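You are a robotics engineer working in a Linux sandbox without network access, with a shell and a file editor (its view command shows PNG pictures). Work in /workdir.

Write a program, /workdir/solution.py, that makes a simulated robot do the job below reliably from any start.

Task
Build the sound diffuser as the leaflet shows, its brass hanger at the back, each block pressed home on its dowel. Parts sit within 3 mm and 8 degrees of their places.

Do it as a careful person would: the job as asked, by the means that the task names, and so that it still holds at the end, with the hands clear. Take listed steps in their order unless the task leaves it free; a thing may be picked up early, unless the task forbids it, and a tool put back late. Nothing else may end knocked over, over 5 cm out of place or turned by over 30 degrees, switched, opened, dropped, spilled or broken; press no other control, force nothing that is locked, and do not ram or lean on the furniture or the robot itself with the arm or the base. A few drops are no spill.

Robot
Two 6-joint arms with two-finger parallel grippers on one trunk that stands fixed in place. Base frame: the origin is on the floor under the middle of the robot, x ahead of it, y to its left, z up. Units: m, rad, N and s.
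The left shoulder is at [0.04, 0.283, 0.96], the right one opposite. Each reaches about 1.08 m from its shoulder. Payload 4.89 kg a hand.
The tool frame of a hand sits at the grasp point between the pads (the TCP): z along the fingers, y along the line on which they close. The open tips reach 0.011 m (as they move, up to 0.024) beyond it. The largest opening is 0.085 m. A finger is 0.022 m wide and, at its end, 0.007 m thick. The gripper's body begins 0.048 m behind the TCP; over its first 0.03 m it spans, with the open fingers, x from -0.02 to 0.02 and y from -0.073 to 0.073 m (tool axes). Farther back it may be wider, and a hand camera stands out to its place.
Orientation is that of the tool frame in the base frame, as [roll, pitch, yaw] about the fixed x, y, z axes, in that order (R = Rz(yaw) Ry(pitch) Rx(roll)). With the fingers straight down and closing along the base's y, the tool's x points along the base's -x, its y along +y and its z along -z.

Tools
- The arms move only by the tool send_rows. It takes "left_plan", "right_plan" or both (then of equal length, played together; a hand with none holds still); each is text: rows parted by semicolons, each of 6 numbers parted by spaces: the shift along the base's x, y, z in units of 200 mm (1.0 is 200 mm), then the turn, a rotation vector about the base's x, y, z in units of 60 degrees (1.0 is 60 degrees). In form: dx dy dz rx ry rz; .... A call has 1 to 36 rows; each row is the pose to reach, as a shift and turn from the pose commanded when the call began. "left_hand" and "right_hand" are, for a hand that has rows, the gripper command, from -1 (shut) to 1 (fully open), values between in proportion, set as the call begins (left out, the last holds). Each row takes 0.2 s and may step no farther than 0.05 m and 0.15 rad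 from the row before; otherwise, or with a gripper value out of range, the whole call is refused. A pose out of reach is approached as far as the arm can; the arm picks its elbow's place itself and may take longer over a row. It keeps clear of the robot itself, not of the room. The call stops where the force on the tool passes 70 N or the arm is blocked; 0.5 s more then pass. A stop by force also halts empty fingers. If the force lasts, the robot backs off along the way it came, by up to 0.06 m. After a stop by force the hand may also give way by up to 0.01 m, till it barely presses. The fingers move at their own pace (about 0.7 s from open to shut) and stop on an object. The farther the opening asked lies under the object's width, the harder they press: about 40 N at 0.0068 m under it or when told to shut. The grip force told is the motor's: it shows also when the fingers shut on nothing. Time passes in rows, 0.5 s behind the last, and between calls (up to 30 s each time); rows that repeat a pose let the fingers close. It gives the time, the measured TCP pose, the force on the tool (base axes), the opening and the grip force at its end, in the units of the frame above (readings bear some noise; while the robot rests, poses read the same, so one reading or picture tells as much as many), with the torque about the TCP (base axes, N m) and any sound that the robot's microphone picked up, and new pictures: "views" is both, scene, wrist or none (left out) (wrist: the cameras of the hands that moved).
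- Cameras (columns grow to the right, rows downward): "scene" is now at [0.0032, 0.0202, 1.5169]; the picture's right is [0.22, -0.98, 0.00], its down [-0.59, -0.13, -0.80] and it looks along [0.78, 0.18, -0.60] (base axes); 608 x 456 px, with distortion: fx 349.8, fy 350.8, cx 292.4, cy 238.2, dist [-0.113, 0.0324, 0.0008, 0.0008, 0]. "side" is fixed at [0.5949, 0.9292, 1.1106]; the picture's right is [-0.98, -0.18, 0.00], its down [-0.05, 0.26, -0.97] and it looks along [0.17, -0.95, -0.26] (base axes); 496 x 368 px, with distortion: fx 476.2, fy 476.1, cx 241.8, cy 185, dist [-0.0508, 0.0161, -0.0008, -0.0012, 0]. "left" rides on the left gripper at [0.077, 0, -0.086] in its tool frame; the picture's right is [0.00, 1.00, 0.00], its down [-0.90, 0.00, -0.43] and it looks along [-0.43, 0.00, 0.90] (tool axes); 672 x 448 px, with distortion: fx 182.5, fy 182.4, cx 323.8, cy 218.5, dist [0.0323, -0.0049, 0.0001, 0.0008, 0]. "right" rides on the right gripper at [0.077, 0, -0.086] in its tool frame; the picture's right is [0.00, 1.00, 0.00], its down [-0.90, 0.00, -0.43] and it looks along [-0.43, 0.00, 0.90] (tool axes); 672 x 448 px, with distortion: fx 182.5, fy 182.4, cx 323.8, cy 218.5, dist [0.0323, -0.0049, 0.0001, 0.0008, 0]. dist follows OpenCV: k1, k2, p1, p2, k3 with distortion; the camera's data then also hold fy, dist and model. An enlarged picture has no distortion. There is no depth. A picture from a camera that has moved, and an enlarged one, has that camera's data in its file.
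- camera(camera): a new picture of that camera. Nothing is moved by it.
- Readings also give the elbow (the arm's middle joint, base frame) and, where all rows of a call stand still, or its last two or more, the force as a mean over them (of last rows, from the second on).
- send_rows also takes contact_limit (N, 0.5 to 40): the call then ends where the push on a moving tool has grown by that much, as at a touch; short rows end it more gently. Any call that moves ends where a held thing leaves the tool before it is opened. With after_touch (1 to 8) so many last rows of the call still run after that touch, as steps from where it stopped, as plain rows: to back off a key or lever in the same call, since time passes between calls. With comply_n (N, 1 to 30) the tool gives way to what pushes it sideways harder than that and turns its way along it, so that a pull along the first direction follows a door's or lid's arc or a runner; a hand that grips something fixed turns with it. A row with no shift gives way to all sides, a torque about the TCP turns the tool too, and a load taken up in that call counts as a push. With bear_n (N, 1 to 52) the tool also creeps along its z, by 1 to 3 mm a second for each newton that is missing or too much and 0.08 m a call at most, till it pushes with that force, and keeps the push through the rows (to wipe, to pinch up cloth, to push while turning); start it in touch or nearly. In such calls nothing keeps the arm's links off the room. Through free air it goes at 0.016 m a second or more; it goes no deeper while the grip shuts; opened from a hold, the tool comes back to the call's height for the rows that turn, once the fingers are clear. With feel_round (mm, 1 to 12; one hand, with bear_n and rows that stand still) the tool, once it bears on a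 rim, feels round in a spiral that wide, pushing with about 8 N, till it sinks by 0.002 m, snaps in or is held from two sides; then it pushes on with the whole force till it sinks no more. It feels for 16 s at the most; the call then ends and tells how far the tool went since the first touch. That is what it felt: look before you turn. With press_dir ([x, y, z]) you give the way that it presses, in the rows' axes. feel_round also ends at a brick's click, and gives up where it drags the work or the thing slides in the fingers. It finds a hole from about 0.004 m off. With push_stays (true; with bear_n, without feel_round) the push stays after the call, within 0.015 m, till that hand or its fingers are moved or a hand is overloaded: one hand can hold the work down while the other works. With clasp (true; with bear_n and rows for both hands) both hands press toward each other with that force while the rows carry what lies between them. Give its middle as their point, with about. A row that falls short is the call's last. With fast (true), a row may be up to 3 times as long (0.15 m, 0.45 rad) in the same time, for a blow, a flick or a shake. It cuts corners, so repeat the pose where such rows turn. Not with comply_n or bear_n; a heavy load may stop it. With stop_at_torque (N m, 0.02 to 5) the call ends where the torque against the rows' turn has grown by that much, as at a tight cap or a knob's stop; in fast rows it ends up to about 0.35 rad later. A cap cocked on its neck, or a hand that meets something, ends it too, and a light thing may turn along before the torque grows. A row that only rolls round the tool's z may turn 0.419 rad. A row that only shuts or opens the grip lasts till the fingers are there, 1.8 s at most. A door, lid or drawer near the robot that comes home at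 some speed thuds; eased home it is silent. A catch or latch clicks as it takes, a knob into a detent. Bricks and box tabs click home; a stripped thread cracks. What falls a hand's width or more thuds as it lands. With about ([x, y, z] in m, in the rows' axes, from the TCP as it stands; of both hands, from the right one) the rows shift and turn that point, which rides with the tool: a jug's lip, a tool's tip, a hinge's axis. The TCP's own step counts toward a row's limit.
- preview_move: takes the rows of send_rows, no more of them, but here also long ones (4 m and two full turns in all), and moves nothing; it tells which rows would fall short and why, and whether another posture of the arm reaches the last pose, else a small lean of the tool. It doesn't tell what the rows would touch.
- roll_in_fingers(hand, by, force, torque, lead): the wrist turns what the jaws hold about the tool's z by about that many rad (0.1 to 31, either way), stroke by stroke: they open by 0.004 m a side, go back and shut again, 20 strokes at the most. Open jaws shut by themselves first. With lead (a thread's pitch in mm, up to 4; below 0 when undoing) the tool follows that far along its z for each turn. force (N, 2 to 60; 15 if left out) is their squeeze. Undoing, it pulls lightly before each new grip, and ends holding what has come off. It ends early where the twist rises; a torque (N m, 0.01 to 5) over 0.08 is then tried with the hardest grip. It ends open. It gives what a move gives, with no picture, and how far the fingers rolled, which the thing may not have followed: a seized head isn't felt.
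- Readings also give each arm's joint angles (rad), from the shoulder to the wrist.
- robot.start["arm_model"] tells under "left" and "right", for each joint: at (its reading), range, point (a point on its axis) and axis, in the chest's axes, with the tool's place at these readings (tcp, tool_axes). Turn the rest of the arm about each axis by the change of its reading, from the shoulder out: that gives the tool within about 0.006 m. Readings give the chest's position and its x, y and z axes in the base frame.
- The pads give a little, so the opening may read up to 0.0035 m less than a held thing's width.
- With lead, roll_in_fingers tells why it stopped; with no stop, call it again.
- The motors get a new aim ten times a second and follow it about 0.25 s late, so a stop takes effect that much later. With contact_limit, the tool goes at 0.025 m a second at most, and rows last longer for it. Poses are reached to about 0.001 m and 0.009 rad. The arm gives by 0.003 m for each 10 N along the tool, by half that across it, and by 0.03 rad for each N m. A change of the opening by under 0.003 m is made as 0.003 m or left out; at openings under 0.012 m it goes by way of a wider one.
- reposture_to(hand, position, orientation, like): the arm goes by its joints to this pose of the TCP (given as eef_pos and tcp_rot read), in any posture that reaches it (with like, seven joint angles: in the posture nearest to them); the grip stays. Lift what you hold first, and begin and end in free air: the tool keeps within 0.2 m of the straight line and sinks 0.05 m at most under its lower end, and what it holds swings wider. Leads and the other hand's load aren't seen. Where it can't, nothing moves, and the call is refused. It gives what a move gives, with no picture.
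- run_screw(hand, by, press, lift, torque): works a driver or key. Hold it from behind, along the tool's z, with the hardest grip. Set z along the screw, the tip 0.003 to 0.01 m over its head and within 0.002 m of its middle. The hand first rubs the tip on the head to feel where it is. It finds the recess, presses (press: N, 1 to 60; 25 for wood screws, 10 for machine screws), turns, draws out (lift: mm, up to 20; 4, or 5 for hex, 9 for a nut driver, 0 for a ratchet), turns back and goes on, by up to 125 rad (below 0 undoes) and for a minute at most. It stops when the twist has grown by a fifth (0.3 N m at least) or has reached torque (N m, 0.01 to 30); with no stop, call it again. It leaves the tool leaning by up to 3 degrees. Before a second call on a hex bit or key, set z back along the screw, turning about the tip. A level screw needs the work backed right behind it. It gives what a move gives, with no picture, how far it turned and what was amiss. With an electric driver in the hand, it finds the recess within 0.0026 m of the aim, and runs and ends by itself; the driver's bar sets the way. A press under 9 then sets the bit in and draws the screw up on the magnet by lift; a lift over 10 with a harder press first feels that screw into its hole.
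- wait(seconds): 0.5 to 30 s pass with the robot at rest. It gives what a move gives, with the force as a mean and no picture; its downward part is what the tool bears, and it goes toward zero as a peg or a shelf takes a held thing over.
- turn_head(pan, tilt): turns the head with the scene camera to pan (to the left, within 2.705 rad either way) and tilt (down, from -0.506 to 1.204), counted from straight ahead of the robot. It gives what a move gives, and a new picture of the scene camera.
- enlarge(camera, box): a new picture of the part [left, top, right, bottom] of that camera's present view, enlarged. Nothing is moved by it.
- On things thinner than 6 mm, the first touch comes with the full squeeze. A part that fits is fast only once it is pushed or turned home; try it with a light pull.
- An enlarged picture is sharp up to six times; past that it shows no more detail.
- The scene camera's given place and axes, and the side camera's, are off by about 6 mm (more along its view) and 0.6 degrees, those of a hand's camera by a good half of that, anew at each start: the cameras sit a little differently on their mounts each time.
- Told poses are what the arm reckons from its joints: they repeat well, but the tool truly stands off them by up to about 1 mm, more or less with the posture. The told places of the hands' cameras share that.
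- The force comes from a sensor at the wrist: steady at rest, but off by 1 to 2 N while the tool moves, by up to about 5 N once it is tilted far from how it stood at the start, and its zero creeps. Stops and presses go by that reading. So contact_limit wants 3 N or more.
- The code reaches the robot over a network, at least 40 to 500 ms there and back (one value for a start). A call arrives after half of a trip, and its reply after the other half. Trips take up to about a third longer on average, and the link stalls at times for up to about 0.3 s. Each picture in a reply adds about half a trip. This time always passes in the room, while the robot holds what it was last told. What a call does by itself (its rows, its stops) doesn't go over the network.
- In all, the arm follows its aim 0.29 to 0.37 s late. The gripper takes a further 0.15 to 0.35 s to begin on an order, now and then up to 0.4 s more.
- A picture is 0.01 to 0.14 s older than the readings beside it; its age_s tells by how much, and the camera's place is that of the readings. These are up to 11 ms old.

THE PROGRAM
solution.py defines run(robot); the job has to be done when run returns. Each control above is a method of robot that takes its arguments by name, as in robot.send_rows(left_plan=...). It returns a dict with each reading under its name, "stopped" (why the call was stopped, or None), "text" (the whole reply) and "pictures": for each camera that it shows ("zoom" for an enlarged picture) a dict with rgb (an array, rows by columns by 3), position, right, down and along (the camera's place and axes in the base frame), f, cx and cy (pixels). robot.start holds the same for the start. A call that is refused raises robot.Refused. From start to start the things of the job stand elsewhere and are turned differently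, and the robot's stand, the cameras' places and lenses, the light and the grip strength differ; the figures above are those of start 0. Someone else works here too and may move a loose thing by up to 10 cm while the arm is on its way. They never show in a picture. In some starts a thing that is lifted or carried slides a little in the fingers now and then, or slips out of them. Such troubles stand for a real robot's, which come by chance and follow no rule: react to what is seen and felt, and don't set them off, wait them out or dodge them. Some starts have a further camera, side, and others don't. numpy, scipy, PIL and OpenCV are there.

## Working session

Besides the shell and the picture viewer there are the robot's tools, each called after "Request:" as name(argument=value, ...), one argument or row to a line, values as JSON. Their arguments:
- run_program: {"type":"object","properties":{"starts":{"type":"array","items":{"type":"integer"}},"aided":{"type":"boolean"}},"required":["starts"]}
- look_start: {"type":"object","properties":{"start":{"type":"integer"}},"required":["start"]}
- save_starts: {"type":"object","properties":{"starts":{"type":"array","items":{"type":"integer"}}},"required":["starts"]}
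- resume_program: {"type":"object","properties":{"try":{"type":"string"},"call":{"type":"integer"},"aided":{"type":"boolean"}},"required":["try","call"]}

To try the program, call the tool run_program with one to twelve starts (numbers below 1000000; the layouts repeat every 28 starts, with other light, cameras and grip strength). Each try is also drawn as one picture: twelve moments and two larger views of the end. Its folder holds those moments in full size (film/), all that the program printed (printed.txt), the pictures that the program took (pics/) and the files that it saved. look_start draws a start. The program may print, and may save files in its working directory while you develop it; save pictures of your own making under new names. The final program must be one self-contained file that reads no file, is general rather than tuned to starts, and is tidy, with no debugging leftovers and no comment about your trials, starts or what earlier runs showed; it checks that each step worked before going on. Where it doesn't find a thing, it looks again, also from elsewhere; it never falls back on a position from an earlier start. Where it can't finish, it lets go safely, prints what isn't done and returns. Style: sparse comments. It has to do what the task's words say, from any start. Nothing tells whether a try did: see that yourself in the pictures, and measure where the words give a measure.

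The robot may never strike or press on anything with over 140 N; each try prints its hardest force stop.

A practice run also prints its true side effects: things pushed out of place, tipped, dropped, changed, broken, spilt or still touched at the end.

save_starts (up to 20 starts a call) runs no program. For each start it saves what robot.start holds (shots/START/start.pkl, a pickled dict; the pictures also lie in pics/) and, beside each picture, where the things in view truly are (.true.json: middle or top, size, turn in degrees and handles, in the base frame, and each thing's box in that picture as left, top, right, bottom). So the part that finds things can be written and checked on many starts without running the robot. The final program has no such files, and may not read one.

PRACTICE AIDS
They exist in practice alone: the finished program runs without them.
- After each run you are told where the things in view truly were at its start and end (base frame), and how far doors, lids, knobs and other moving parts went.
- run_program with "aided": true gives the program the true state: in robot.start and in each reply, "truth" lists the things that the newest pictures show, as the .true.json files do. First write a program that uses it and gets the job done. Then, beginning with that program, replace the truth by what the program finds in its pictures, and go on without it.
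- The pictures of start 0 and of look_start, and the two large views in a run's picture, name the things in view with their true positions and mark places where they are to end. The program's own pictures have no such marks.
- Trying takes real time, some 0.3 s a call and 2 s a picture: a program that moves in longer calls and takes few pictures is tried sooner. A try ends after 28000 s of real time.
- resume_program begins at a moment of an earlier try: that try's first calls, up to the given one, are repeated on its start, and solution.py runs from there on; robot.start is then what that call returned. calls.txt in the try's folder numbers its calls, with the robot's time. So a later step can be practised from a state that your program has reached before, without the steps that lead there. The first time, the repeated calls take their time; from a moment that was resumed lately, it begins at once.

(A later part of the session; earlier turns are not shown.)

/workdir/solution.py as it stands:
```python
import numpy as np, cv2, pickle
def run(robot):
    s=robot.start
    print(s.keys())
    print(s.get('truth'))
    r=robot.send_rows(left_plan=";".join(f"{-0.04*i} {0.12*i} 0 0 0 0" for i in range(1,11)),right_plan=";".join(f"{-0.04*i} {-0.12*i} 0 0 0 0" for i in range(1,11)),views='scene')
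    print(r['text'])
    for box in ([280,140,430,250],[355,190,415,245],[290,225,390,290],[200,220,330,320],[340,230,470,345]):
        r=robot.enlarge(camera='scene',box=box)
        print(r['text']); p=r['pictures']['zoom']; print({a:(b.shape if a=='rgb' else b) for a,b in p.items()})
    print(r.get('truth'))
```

View /workdir/pics/crop0.png

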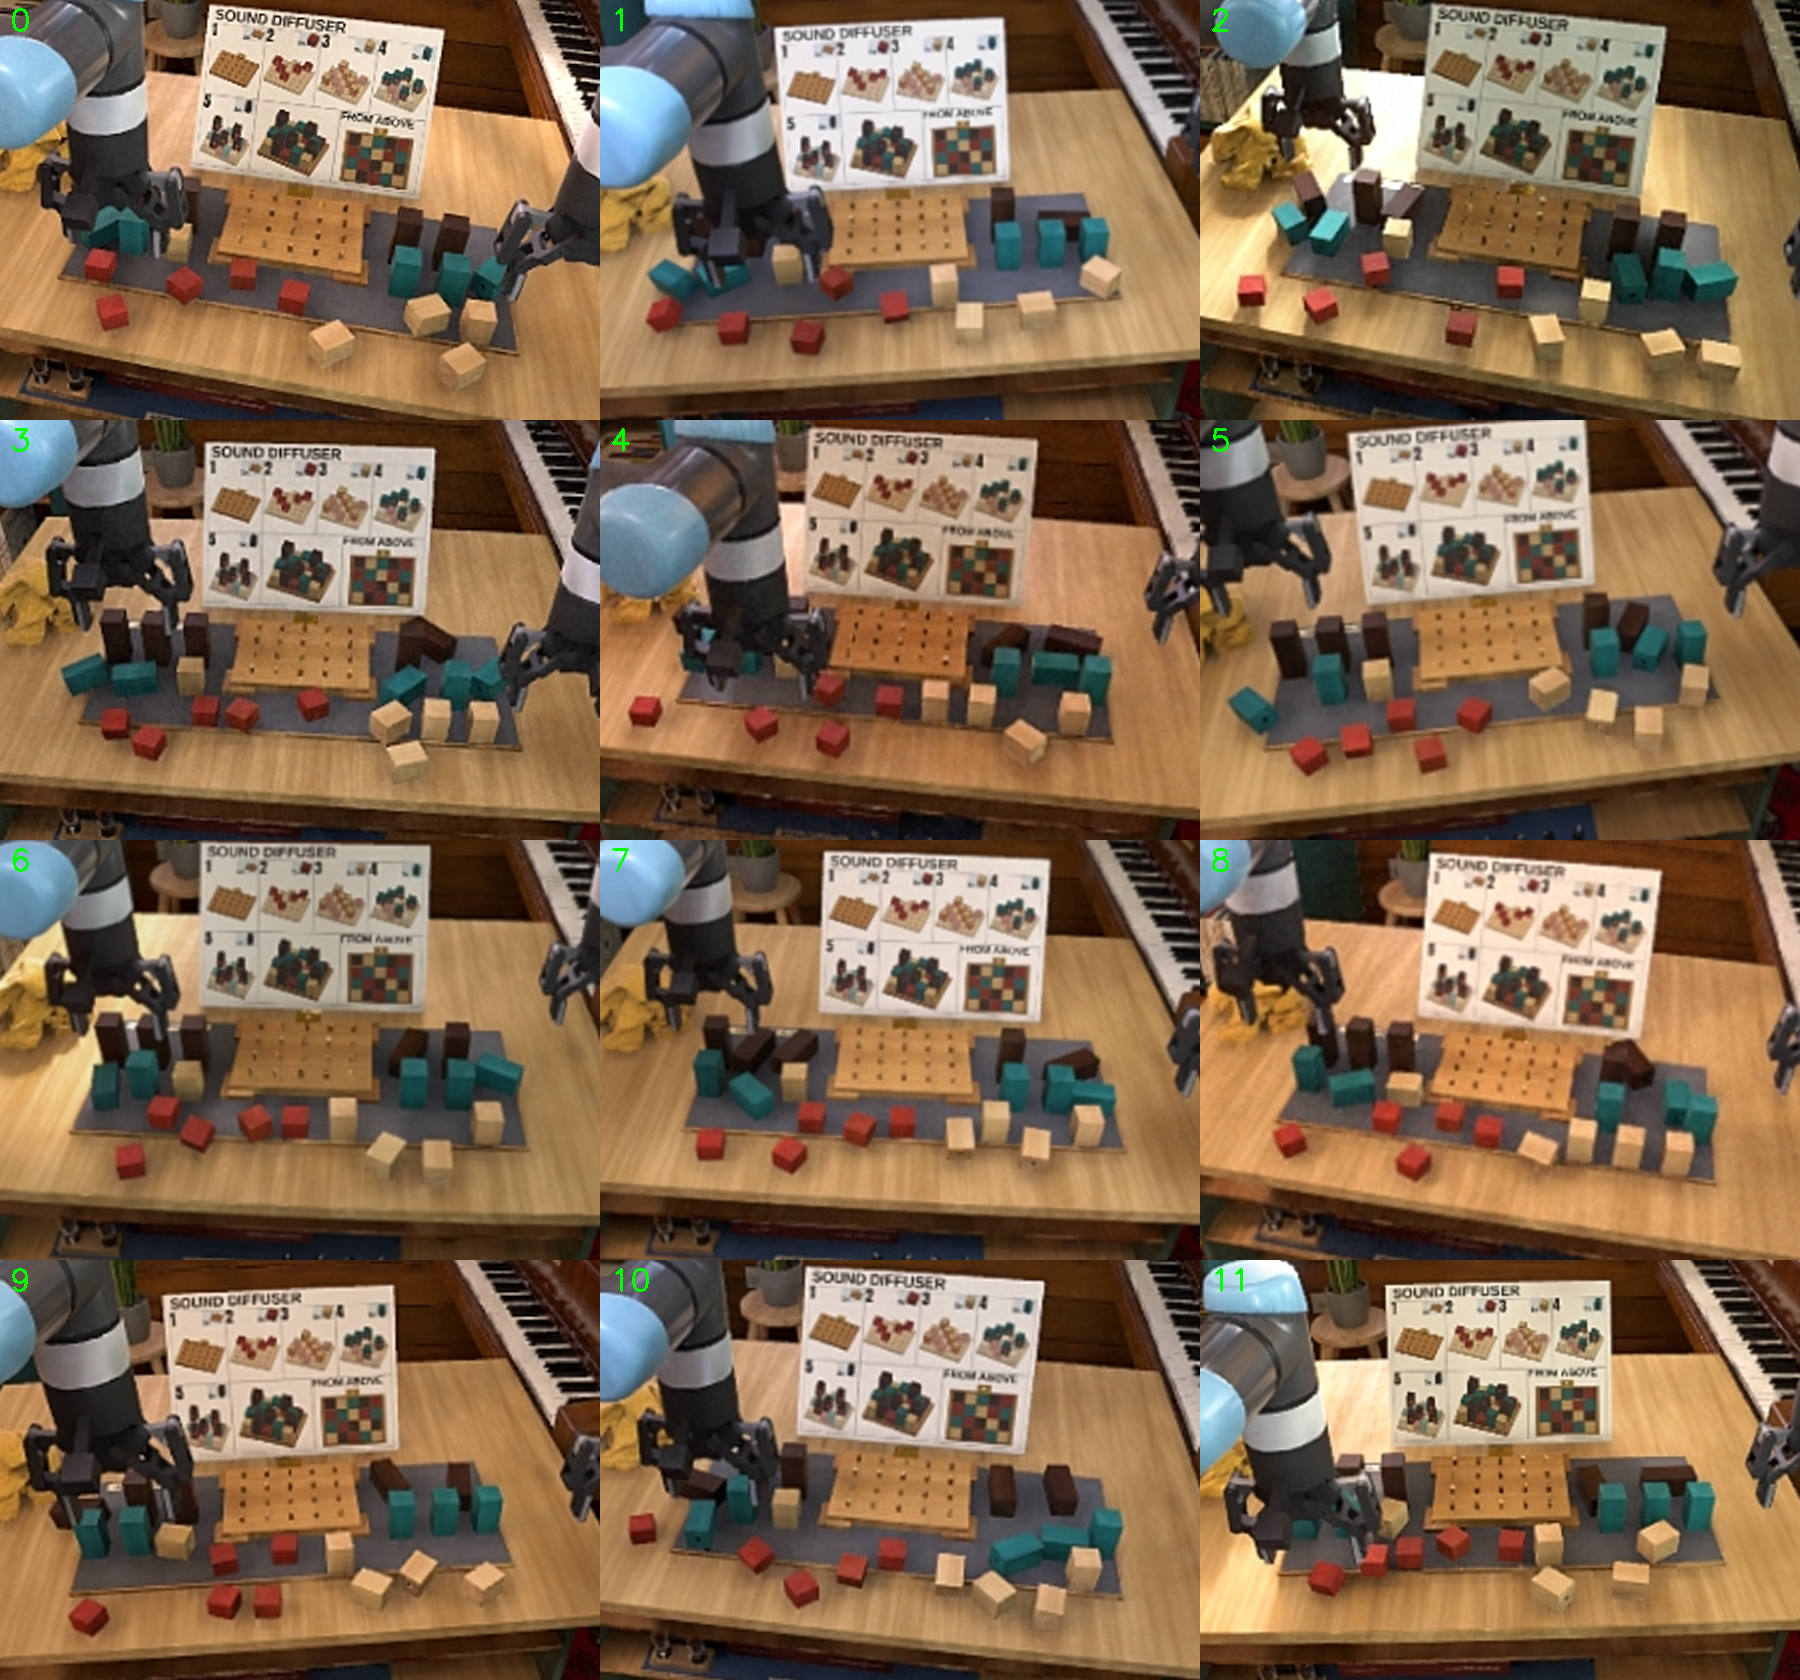

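View /workdir/pics/crop1.png

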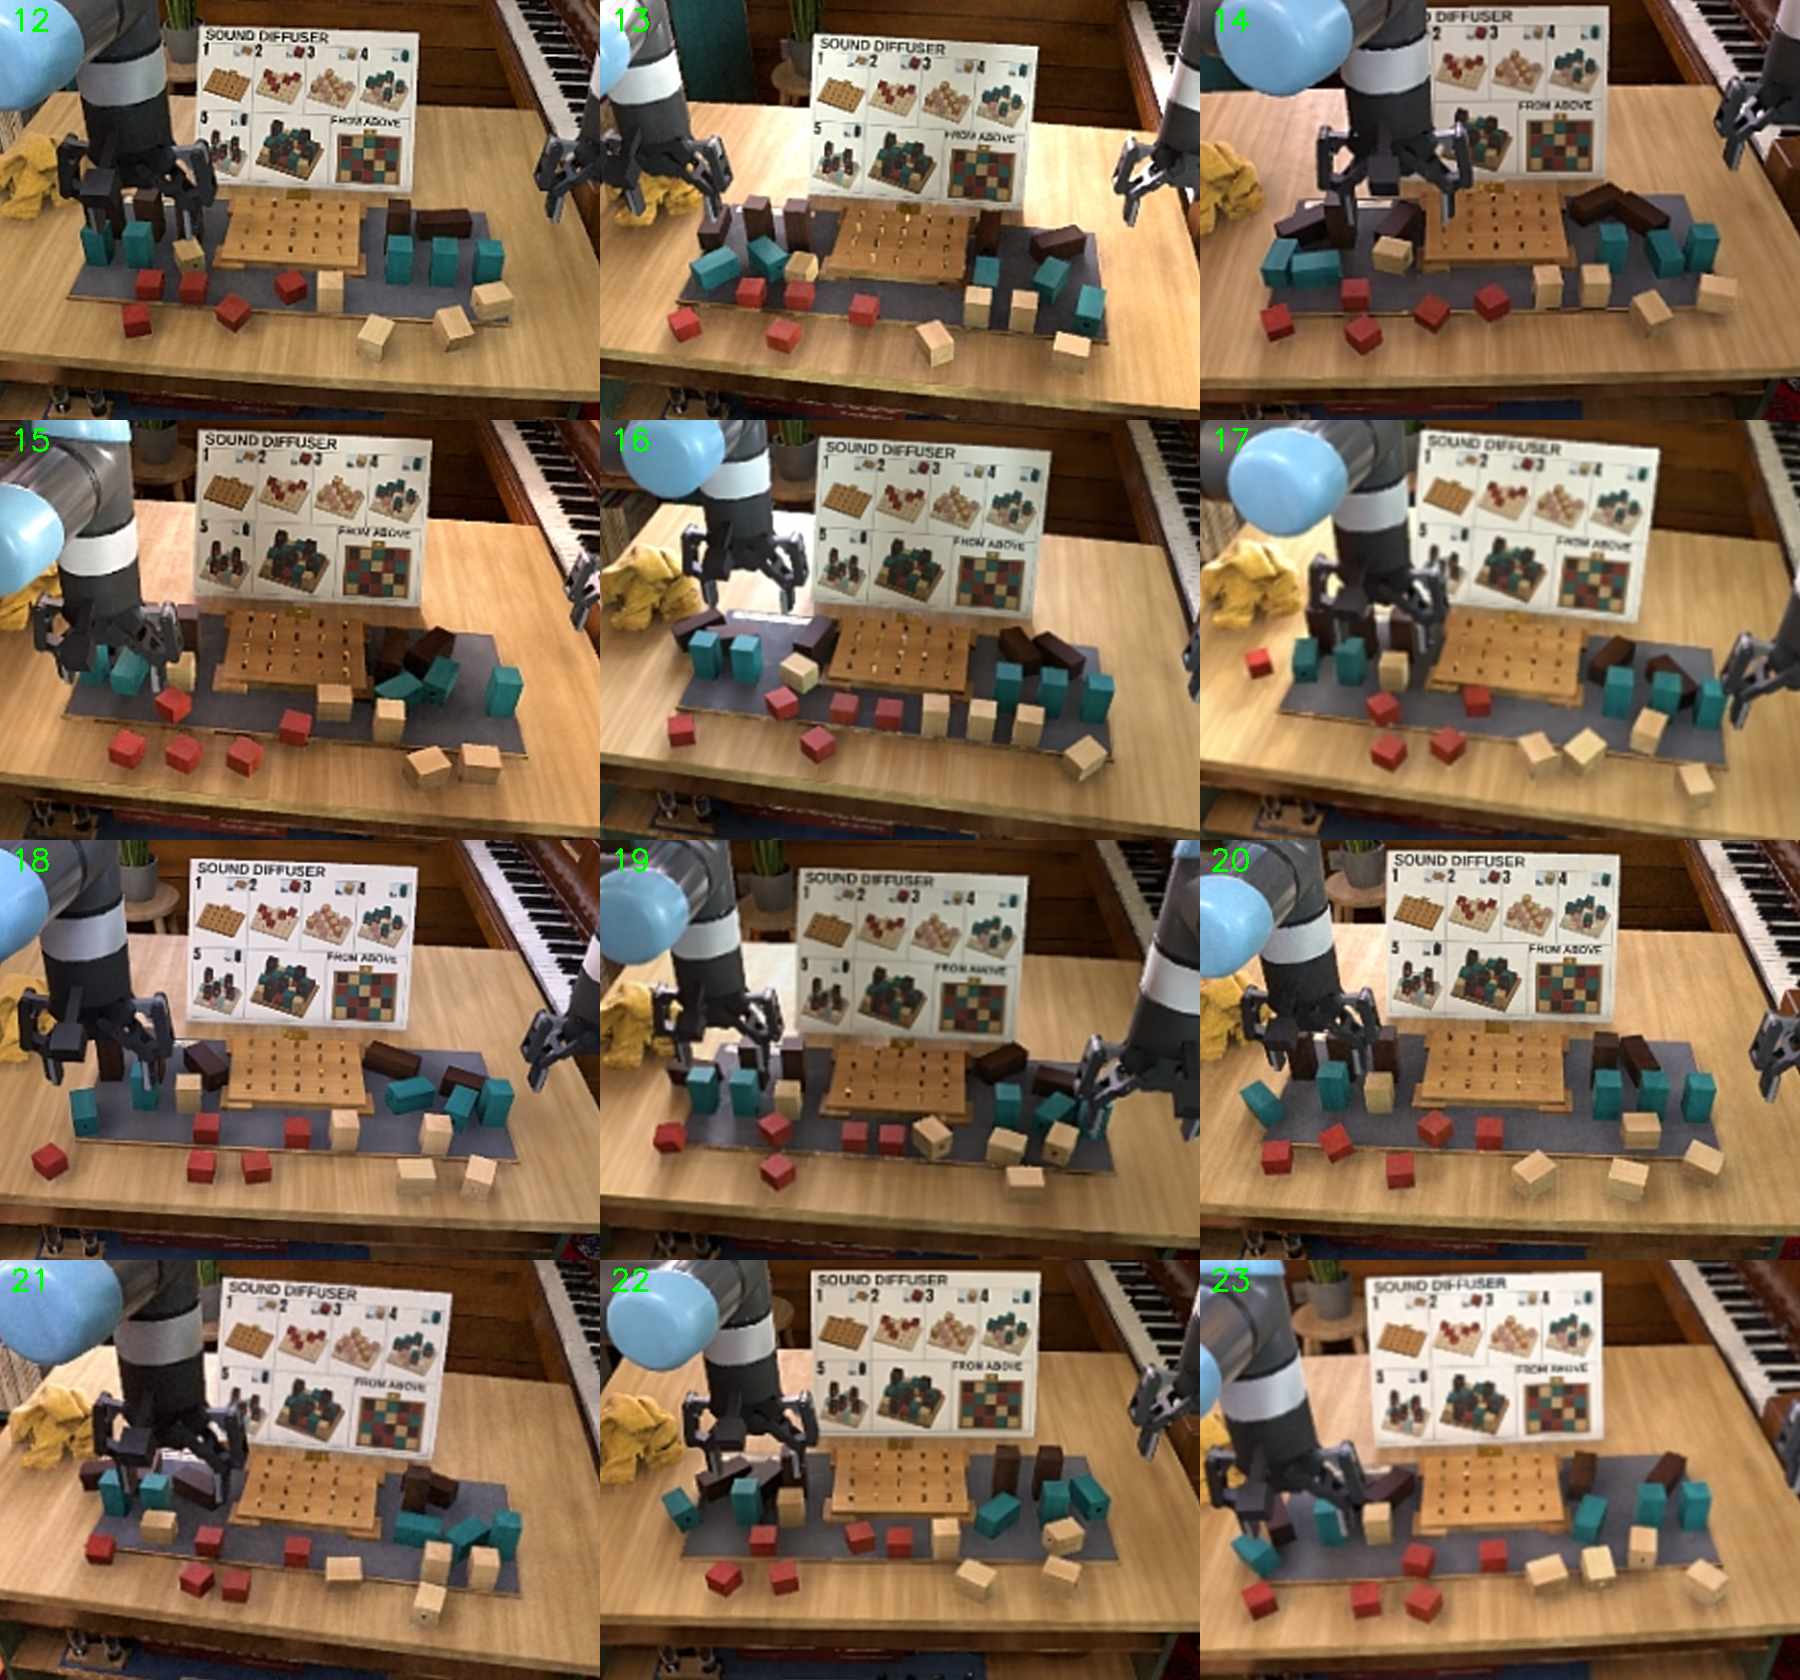

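```bash
mkdir -p /workdir/parts /workdir/exp; cd /workdir; cat > parts/a_base.py <<'E'
"""Builds the sound diffuser: reads the leaflet, finds the blocks, stands them up and presses them on."""
import itertools

import cv2
import numpy as np
from scipy import ndimage
from scipy.optimize import least_squares
from scipy.spatial.transform import Rotation

X, Y, Z = np.eye(3)
HANDS = ("left", "right")


def unit(v):
    v = np.asarray(v, float)
    return v / np.maximum(np.linalg.norm(v, axis=-1, keepdims=True), 1e-12)


def dot(a, b):
    return np.sum(a * b, axis=-1)


def rot(vector):
    return Rotation.from_rotvec(vector).as_matrix()


def rotvec(matrix):
    return Rotation.from_matrix(matrix).as_rotvec()


def pose(R=np.eye(3), p=(0, 0, 0)):
    T = np.eye(4)
    T[:3, :3], T[:3, 3] = R, p
    return T


def inv(T):
    return pose(T[:3, :3].T, -T[:3, :3].T @ T[:3, 3])


def apply(T, points):
    return np.asarray(points) @ T[:3, :3].T + T[:3, 3]


def shifted(T, shift):
    T = T.copy()
    T[..., :3, 3] += shift
    return T


def nudged(T, step):
    """T shifted by step[:3] and turned about its own origin by step[3:], both in the outer frame."""
    return pose(rot(step[3:6]) @ T[:3, :3], T[:3, 3] + step[:3])


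def between(A, B, s):
    return pose(rot(s * rotvec(B[:3, :3] @ A[:3, :3].T)) @ A[:3, :3], (1 - s) * A[:3, 3] + s * B[:3, 3])


def gap(A, B):
    return np.linalg.norm(A[:3, 3] - B[:3, 3]), np.linalg.norm(rotvec(B[:3, :3] @ A[:3, :3].T))


def angle_about(axis, a, b):
    return np.arctan2(dot(axis, np.cross(a, b)), dot(a, b) - dot(a, axis) * dot(b, axis))


def tool_down(p, lean=0.0, heading=0.0, roll=0.0):
    """Tool pose whose fingers lean from straight down toward the heading, rolled about their own line."""
    return pose(rot(heading * Z) @ rot(-lean * Y) @ np.diag([-1.0, 1, -1]) @ rot(roll * Z), p)


class Kinematics:
    """Closed-form kinematics of one arm, in the posture that it starts in."""

    def __init__(self, model, chest):
        keep = [i for i, axis in enumerate(model["axis"]) if np.any(axis)]
        self.at = np.array(model["at"])[keep]
        self.range = np.array(model["range"])[keep]
        self.axis = unit(np.array(model["axis"])[keep] @ chest[:3, :3].T)
        self.point = apply(chest, np.array(model["point"])[keep])
        axes = Rotation.from_matrix(np.array(model["tool_axes"]).T).as_matrix()
        self.tool = chest @ pose(axes, model["tcp"])
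        z = self.tool[:3, 2]
        self.hand = (self.tool[:3, 3] - self.point[4]) @ z
        knuckle = self.tool[:3, 3] - self.hand * z
        self.normal = unit(self.axis[1] * np.sign(self.axis[1] @ Y) * [1, 1, 0])
        self.base = np.r_[self.point[0, :2], self.point[1, 2]]
        self.side = (knuckle - self.base) @ self.normal
        self.offset = (knuckle - self.point[4]) @ unit(np.cross(z, self.normal))
        flat = np.array([np.cross(self.normal, Z), Z])
        self.upper = np.linalg.norm(flat @ (self.point[2] - self.point[1]))
        self.fore = np.linalg.norm(flat @ (self.point[3] - self.point[2]))
        self.fore_side = (self.point[3] - self.base) @ self.normal
        self.sign = np.sign([self.axis[0] @ Z, *(self.axis[1:4] @ self.normal),
                             self.axis[4] @ np.cross(z, self.normal), self.axis[5] @ z])
        self.zero = self._angles(self.tool)[0]

    def _angles(self, T):
        z, knuckle = T[..., :3, 2], T[..., :3, 3] - self.hand * T[..., :3, 2]
        d = knuckle - self.base
        swing = np.arctan2(d[..., 1], d[..., 0]) - np.arcsin(
            np.clip(self.side / np.hypot(d[..., 0], d[..., 1]), -1, 1))
        out = np.stack([np.cos(swing), np.sin(swing), 0 * swing], -1)
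        normal = np.cross(Z, out)
        link = unit(np.cross(z, normal))
        wrist = knuckle - self.offset * link
        r, h = dot(wrist - self.base, out), (wrist - self.base)[..., 2]
        span = np.hypot(r, h)
        bend = np.arccos(np.clip((span ** 2 - self.upper ** 2 - self.fore ** 2) / (2 * self.upper * self.fore), -1, 1))
        lift = np.arctan2(r, h) - np.arctan2(self.fore * np.sin(bend), self.upper + self.fore * np.cos(bend))
        pitch = np.arctan2(dot(link, out), link[..., 2]) - lift - bend
        angles = np.stack([swing, lift, bend, pitch, angle_about(link, normal, z),
                           angle_about(z, link, T[..., :3, 0])], -1)
        elbow = self.base + self.upper * (np.sin(lift)[..., None] * out + np.cos(lift)[..., None] * Z)
        fore_end = wrist + (self.fore_side - self.side) * normal
        return angles, self.upper + self.fore - span, (elbow, fore_end, wrist, knuckle)

    def solve(self, T):
        """Joint angles, whether they are comfortably reached, and the points of the arm's links."""
        angles, spare, links = self._angles(T)
        q = self.at + self.sign * (angles - self.zero)
        middle = self.range.mean(1)
        q = (q - middle + np.pi) % (2 * np.pi) - np.pi + middle
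        inside = np.all((q > self.range[:, 0] + 0.08) & (q < self.range[:, 1] - 0.08), axis=-1)
        return q, inside & (spare > 0.012) & (np.abs(np.sin(angles[..., 4])) > 0.4), links

    def forward(self, q):
        T = np.eye(4)
        for axis, point, turn in zip(self.axis, self.point, q - self.at):
            R = rot(axis * turn)
            T = T @ pose(R, point - R @ point)
        return T @ self.tool
E
cat > exp/t_kin.py <<'E'
import sys,pickle; sys.path.insert(0,'/workdir/parts')
from a_base import *
d=pickle.load(open('/workdir/shots/0/start.pkl','rb'))
chest=pose(np.array(d['chest axes']).T,d['chest position'])
for h in HANDS:
    k=Kinematics(d['arm_model'][h],chest)
    print(h,k.hand,k.side,k.offset,k.upper,k.fore,k.fore_side,k.sign,k.zero)
    rng=np.random.default_rng(0)
    for i in range(4):
        q=k.at+rng.uniform(-.6,.6,6)
        print(np.round(k.solve(k.forward(q))[0]-q,4))
    T=pose(Rotation.from_euler('xyz',[-3.14,0.002,3.14]).as_matrix(),[0.4369,0.4575,1.0349] if h=='left' else [0.4343,-0.4607,1.0532])
    print(k.solve(T))
    for y in (0.0,0.05,0.13,0.2,.3):
      y=y if h=='left' else -y
      print(y,[ (l,max([x for x in np.arange(.7,1.2,.005) if k.solve(tool_down([x,y,0.82],np.radians(l)))[1]]).round(3)) for l in (0,10,20,30,45)])
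E
python3 exp/t_kin.py
```

```text
left 0.24203113679093685 -0.13397249827317514 0.09998089955408129 0.42502137139323976 0.39203179101058216 -0.007044113296947016 [-1.  1.  1. -1.  1. -1.] [-0.14581861  0.00999389  1.83963465 -0.27914353 -1.57085186  2.99657403]
[-0.0001 -0.      0.     -0.     -0.     -0.0001]
[ 0.0001  0.     -0.     -0.      0.      0.0001]
[-0. -0. -0. -0.  0. -0.]
[-0. -0.  0. -0. -0. -0.]
(array([-0.46286673, -0.30646276,  2.10434939,  1.79882102,  1.56853618,
       -0.46400974]), np.True_, (array([-0.05467229,  0.36277922,  1.36512384]), array([0.29031021, 0.52687841, 1.2768228 ]), array([0.34693696, 0.41328164, 1.2768228 ]), array([0.43641655, 0.45788624, 1.27693035])))
0.0 [(0, np.float64(0.865)), (10, np.float64(0.905)), (20, np.float64(0.945)), (30, np.float64(0.975)), (45, np.float64(1.01))]
0.05 [(0, np.float64(0.885)), (10, np.float64(0.93)), (20, np.float64(0.97)), (30, np.float64(1.0)), (45, np.float64(1.035))]
0.13 [(0, np.float64(0.92)), (10, np.float64(0.96)), (20, np.float64(1.0)), (30, np.float64(1.03)), (45, np.float64(1.065))]
0.2 [(0, np.float64(0.94)), (10, np.float64(0.98)), (20, np.float64(1.02)), (30, np.float64(1.055)), (45, np.float64(1.085))]
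0.3 [(0, np.float64(0.96)), (10, np.float64(1.0)), (20, np.float64(1.04)), (30, np.float64(1.07)), (45, np.float64(1.105))]
right 0.24200400749785256 0.13404759364131416 0.099989358593664 0.4250153686065699 0.3920500861208495 0.007019610004530647 [ 1.  1.  1. -1. -1.  1.] [ 0.13875338 -0.008585    1.8096986  -0.23035625 -1.5697921  -3.00383925]
[ 0.0001  0.0001 -0.0001  0.      0.      0.0001]
[-0.0001 -0.0001  0.0001  0.0001 -0.     -0.0001]
[ 0.      0.     -0.0001 -0.0001 -0.      0.    ]
[0. 0. 0. 0. 0. 0.]
(array([-0.47103998, -0.32183359,  2.06731902,  1.74778088,  1.57143848,
       -0.4700164 ]), np.True_, (array([-0.06010421, -0.35891493,  1.36306625]), array([ 0.28703401, -0.52805439,  1.2949528 ]), array([ 0.3447406 , -0.41489053,  1.2949528 ]), array([ 0.43381661, -0.4603138 ,  1.29520322])))
-0.0 [(0, np.float64(0.865)), (10, np.float64(0.905)), (20, np.float64(0.945)), (30, np.float64(0.975)), (45, np.float64(1.01))]
-0.05 [(0, np.float64(0.885)), (10, np.float64(0.93)), (20, np.float64(0.97)), (30, np.float64(1.0)), (45, np.float64(1.035))]
-0.13 [(0, np.float64(0.92)), (10, np.float64(0.96)), (20, np.float64(1.0)), (30, np.float64(1.03)), (45, np.float64(1.065))]
-0.2 [(0, np.float64(0.94)), (10, np.float64(0.98)), (20, np.float64(1.02)), (30, np.float64(1.055)), (45, np.float64(1.085))]
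-0.3 [(0, np.float64(0.96)), (10, np.float64(1.0)), (20, np.float64(1.04)), (30, np.float64(1.07)), (45, np.float64(1.105))]
```

```bash
cd /workdir; cat > parts/x_exp.py <<'E'
import pickle
LOG=[]
class Rec:
    def __init__(s,robot):
        s.r=robot; s.start=robot.start; s.Refused=robot.Refused; s.last=robot.start
        LOG.append(('start',{},robot.start))
    def __getattr__(s,n):
        f=getattr(s.r,n)
        def g(**k):
            r=f(**k); LOG.append((n,k,r))
            if 'left_eef_pos' in r: s.last=r
            return r
        return g
def save():
    pickle.dump(LOG,open('log.pkl','wb'))
def tcp(r,h):
    return pose(Rotation.from_euler('xyz',r[h+'_tcp_rot']).as_matrix(),r[h+'_eef_pos'])
class XArm:
    def __init__(s,robot,h):
        s.r=robot;s.h=h;s.aim=tcp(robot.start,h)
    def rows(s,goals,step=0.045,turn=0.14):
        out=[];A=s.aim
        for B in goals:
            d,a=gap(A,B);n=max(1,int(np.ceil(max(d/step,a/turn))))
            out+=[between(A,B,(i+1)/n) for i in range(n)];A=B
        return out
    def go(s,*goals,step=0.045,grip=None,**k):
        R=s.rows(goals,step)
        if grip is not None: k[s.h+'_hand']=float(np.clip(grip/0.0425-1,-1,1))
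        for i in range(0,len(R),18):
            P=R[i:i+18]
            txt=";".join(" ".join(f"{v:.5f}" for v in np.r_[(T[:3,3]-s.aim[:3,3])/0.2,rotvec(T[:3,:3]@s.aim[:3,:3].T)/(np.pi/3)]) for T in P)
            r=s.r.send_rows(**{s.h+'_plan':txt},**k)
            s.aim=P[-1]
            M=tcp(r,s.h)
            print(s.h,'t',r['clock'],'pos',np.round(M[:3,3],4),'err mm',np.round((M[:3,3]-s.aim[:3,3])*1e3,1),'mrad',np.round(rotvec(M[:3,:3]@s.aim[:3,:3].T)*1e3,1),'F',r[s.h+'_force'],'M',r[s.h+'_moment'],'open',r[s.h+'_opening'],r[s.h+'_grip_force'],r['stopped'],{a:b for a,b in r.items() if 'sound' in a})
            if r['stopped']:
                s.aim=M;break
        return r
    def zoom(s,box):
        return s.r.enlarge(camera=s.h,box=box)['pictures']['zoom']
E
cat > exp/e1.py <<'E'
def run(robot):
    robot=Rec(robot)
    L,R=XArm(robot,'left'),XArm(robot,'right')
    robot.turn_head(pan=-0.8,tilt=0.8)
    robot.turn_head(pan=0.8,tilt=0.8)
    robot.turn_head(pan=0.05,tilt=0.7)
    R.go(tool_down([0.65,-0.35,1.12]))
    for p,lean,head,roll in [([0.82,0.05,0.93],0.3,0,0),([0.80,0.12,0.90],0.4,-0.5,0),([0.82,0.0,0.90],0.4,0.5,0),([0.80,0.05,0.92],0.5,0,np.pi),([0.80,0.05,0.92],0.1,0,-np.pi/2)]:
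        if roll==np.pi: L.go(tool_down(p,lean,head,np.pi/2))
        if roll==-np.pi/2:
            L.go(tool_down(p,lean,head,np.pi/2)); L.go(tool_down(p,lean,head,0))
        r=L.go(tool_down(p,lean,head,roll),views='wrist')
        print(r['left_joint angles'])
        L.zoom([168,20,504,244])
    L.go(tool_down([0.70,0.12,1.0]))
    R.go(tool_down([0.70,-0.16,1.0],0,0,0))
    robot.enlarge(camera='scene',box=[170,150,330,270])
    robot.camera(camera='scene')
    R.go(tool_down([0.70,-0.10,1.02],1.2,np.pi/2,0),views='both')
    L.go(tool_down([0.70,0.12,1.0],0,0,np.pi/2),grip=0.05)
    robot.camera(camera='right')
    robot.camera(camera='side')
    save()
E
cat parts/a_base.py parts/x_exp.py exp/e1.py > solution.py; cat > exp/t.py <<'E'
import sys,pickle; sys.path.insert(0,'/workdir/parts')
from a_base import *
d=pickle.load(open('/workdir/shots/0/start.pkl','rb'))
chest=pose(np.array(d['chest axes']).T,d['chest position'])
k=Kinematics(d['arm_model']['left'],chest)
for p,lean,head,roll in [([0.82,0.05,0.93],0.3,0,0),([0.80,0.12,0.90],0.4,-0.5,0),([0.82,0.0,0.90],0.4,0.5,0),([0.80,0.05,0.92],0.5,0,np.pi/2),([0.80,0.05,0.92],0.5,0,np.pi),([0.80,0.05,0.92],0.1,0,-np.pi/2)]:
    print(k.solve(tool_down(p,lean,head,roll))[:2])
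k=Kinematics(d['arm_model']['right'],chest)
print(k.solve(tool_down([0.70,-0.10,1.02],1.2,np.pi/2,0)))
E
python3 exp/t.py
```

```text
(array([0.32044427, 0.79213977, 1.10396144, 2.18148685, 1.66419661,
       0.30746774]), np.True_)
(array([ 0.17818284,  0.67516868,  1.44867019,  2.50519082,  1.44753203,
       -0.29752501]), np.True_)
(array([0.43763472, 0.92496048, 0.9488441 , 2.11865995, 1.89029301,
       0.89842457]), np.True_)
(array([ 0.34906677,  0.72468886,  1.3559367 ,  2.55469625,  1.73576871,
       -1.26121635]), np.True_)
(array([ 0.34906677,  0.72468886,  1.3559367 ,  2.55469625,  1.73576871,
       -2.83201267]), np.True_)
(array([0.30959214, 0.83300804, 0.9810502 , 1.90917915, 1.60131726,
       1.87938632]), np.True_)
(array([-0.06161727,  0.49867975,  1.63664605,  1.97671447,  0.375858  ,
       -1.74090093]), np.False_, (array([ 0.26253386, -0.43264314,  1.33319643]), array([ 0.59356411, -0.44620799,  1.12346443]), array([ 0.60145305, -0.31942521,  1.12346443]), array([ 0.7       , -0.32555719,  1.10769203])))
```

```bash
cd /workdir; sed -i 's/\[0.70,-0.10,1.02\],1.2,np.pi\/2,0/[0.70,-0.06,1.02],1.0,np.pi\/2,0/' exp/e1.py; cat parts/a_base.py parts/x_exp.py exp/e1.py > solution.py
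```

```text
(no output)
```

Request:
run_program(
  starts=[0],
)

```text
start 0: the program ran to its end; ended at 46 s after 25 calls; force stops 0; side effects: none; picture: runs/004_start0/film.png
truly, at the start (base frame, m): diffuser block middle [0.662, -0.028, 0.764], turned 132.0 degrees; diffuser block middle [0.871, -0.125, 0.799], turned -92.0 degrees; diffuser block middle [0.734, 0.032, 0.769], turned 82.0 degrees; diffuser block middle [0.802, -0.125, 0.789], turned -90.0 degrees; diffuser block middle [0.737, -0.16, 0.773], turned 93.0 degrees; diffuser block middle [0.841, -0.266, 0.773], turned -48.0 degrees; diffuser block middle [0.733, 0.33, 0.769], turned -92.0 degrees; diffuser block middle [0.871, 0.225, 0.799], turned -88.0 degrees; diffuser block middle [0.802, 0.225, 0.779], turned -87.0 degrees; diffuser block middle [0.871, 0.295, 0.799], turned -93.0 degrees; diffuser block middle [0.721, 0.194, 0.769], turned 147.0 degrees; diffuser block middle [0.802, -0.195, 0.789], turned -92.0 degrees; diffuser block middle [0.659, -0.205, 0.764], turned 129.0 degrees; diffuser block middle [0.653, 0.285, 0.76], turned 34.0 degrees; diffuser block middle [0.802, 0.295, 0.789], turned -91.0 degrees; diffuser block middle [0.871, -0.195, 0.799], turned -93.0 degrees
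truly, at the end (base frame, m): diffuser block middle [0.662, -0.028, 0.764], turned 132.0 degrees; diffuser block middle [0.871, -0.125, 0.799], turned -92.0 degrees; diffuser block middle [0.734, 0.032, 0.769], turned 82.0 degrees; diffuser block middle [0.802, -0.125, 0.789], turned -90.0 degrees; diffuser block middle [0.737, -0.16, 0.773], turned 93.0 degrees; diffuser block middle [0.841, -0.266, 0.773], turned -48.0 degrees; diffuser block middle [0.733, 0.33, 0.769], turned -92.0 degrees; diffuser block middle [0.871, 0.225, 0.799], turned -88.0 degrees; diffuser block middle [0.802, 0.225, 0.779], turned -87.0 degrees; diffuser block middle [0.871, 0.295, 0.799], turned -93.0 degrees; diffuser block middle [0.721, 0.194, 0.769], turned 147.0 degrees; diffuser block middle [0.802, -0.195, 0.789], turned -92.0 degrees; diffuser block middle [0.659, -0.205, 0.764], turned 129.0 degrees; diffuser block middle [0.653, 0.285, 0.76], turned 34.0 degrees; diffuser block middle [0.802, 0.295, 0.789], turned -91.0 degrees; diffuser block middle [0.871, -0.195, 0.799], turned -93.0 degrees
right t 7.7 pos [ 0.6498 -0.3498  1.1202] err mm [-0.2  0.2  0.2] mrad [3.6 2.  1.6] F [-0.3, -0.3, -0.4] M [0.03, -0.06, -0.02] open 0.0852 0.1 None {}
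left t 10.2 pos [0.819  0.0496 0.9295] err mm [-1.  -0.4 -0.5] mrad [5.3 5.  3.2] F [0.2, 0.3, 0.4] M [-0.04, 0.03, -0.03] open 0.0852 0.1 None {}
[0.323, 0.794, 0.0, 1.1, 2.171, 1.669, 0.311]
left t 12.1 pos [0.7998 0.1202 0.9004] err mm [-0.2  0.2  0.4] mrad [-4.3 -1.  -4. ] F [-0.2, 0.3, -0.3] M [-0.05, -0.07, -0.03] open 0.0852 0.2 None {}
[0.176, 0.674, 0.0, 1.452, 2.51, 1.442, -0.3]
left t 14.9 pos [ 8.194e-01 -1.000e-04  9.005e-01] err mm [-0.6 -0.1  0.5] mrad [-1.5 -4.2  1.2] F [-0.3, 0.6, 0.5] M [-0.06, -0.04, -0.06] open 0.0852 0.1 None {}
[0.438, 0.922, 0.0, 0.955, 2.126, 1.892, 0.901]
left t 19.0 pos [0.8004 0.0497 0.9198] err mm [ 0.4 -0.3 -0.2] mrad [ 3.  -4.6 -1.8] F [-0.1, 0.3, 0.1] M [-0.01, -0.03, -0.04] open 0.0852 0.0 None {}
left t 22.2 pos [0.7995 0.0499 0.9199] err mm [-0.5 -0.1 -0.1] mrad [ 3.2  1.  -2.3] F [-0.7, 0.5, 0.3] M [-0.06, -0.1, -0.07] open 0.0852 0.1 None {}
[0.351, 0.724, 0.0, 1.354, 2.553, 1.738, -2.834]
left t 25.7 pos [0.7997 0.0501 0.9204] err mm [-0.3  0.1  0.4] mrad [-2.  -1.6  0.2] F [0.2, 0.0, 0.0] M [-0.01, 0.01, 0.0] open 0.0852 0.0 None {}
left t 28.9 pos [0.7996 0.0501 0.9199] err mm [-0.4  0.1 -0.1] mrad [ 0.6 -5.  -1.5] F [0.0, 0.1, -0.1] M [-0.02, 0.0, 0.0] open 0.0852 0.2 None {}
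left t 32.1 pos [0.7997 0.0501 0.9203] err mm [-0.3  0.1  0.3] mrad [-0.  -1.6 -0.2] F [-0.2, 0.2, 0.0] M [-0.03, -0.01, 0.0] open 0.0852 0.0 None {}
[0.311, 0.833, 0.0, 0.983, 1.911, 1.602, 1.88]
left t 35.7 pos [0.6997 0.1204 1.0003] err mm [-0.3  0.4  0.3] mrad [ 0.4 -0.  -0.4] F [0.6, 0.6, 0.0] M [-0.08, 0.09, -0.01] open 0.0852 0.0 None {}
right t 37.9 pos [ 0.6999 -0.1594  0.9997] err mm [-0.1  0.6 -0.3] mrad [-0.4 -0.   1.6] F [0.4, -0.8, 0.4] M [0.1, 0.04, 0.0] open 0.0852 0.0 None {}
right t 41.6 pos [ 0.7001 -0.0596  1.0204] err mm [0.1 0.4 0.4] mrad [ 4.  -1.9 -6.2] F [0.7, -0.2, 0.3] M [-0.13, 0.09, 0.08] open 0.0852 0.1 None {}
left t 45.1 pos [0.7    0.1201 1.0005] err mm [0.  0.1 0.5] mrad [-0.   1.6  0.2] F [-0.2, 0.1, 0.0] M [-0.01, -0.04, -0.02] open 0.0504 0.1 None {}
```

```bash
cd /workdir; ls runs/004_start0 runs/004_start0/pics | grep -v json | tr '\n' ' '; cat > mont.py <<'E'
import cv2,sys,numpy as np
out,cols=sys.argv[1],int(sys.argv[2]);ims=[cv2.imread(f) for f in sys.argv[3:]]
H=max(i.shape[0] for i in ims);W=max(i.shape[1] for i in ims)
rows=-(-len(ims)//cols);M=np.zeros((rows*H,cols*W,3),np.uint8)
for k,(i,f) in enumerate(zip(ims,sys.argv[3:])):
    cv2.putText(i,f.split('/')[-1][:-4],(5,18),0,.6,(0,255,0),2)
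    M[k//cols*H:k//cols*H+i.shape[0],k%cols*W:k%cols*W+i.shape[1]]=i
cv2.imwrite(out,M)
E
cd runs/004_start0/pics; python3 /workdir/mont.py /workdir/pics/m1.png 3 001_scene.png 002_scene.png 003_scene.png;  python3 /workdir/mont.py /workdir/pics/m2.png 2 00[5-9]_*.png 01[0-7]_*.png;python3 /workdir/mont.py /workdir/pics/m3.png 2 02*.png
```

```text
runs/004_start0: calls.txt film film.png log.pkl pics printed.txt solution.py  runs/004_start0/pics: 000_left.png 000_right.png 000_scene.png 000_side.png 001_scene.png 002_scene.png 003_scene.png 005_left.png 006_zoom.png 007_left.png 009_zoom.png 010_left.png 011_zoom.png 014_left.png 015_zoom.png 019_left.png 021_zoom.png 025_zoom.png 026_scene.png 027_right.png 027_scene.png 029_right.png 030_side.png 
```

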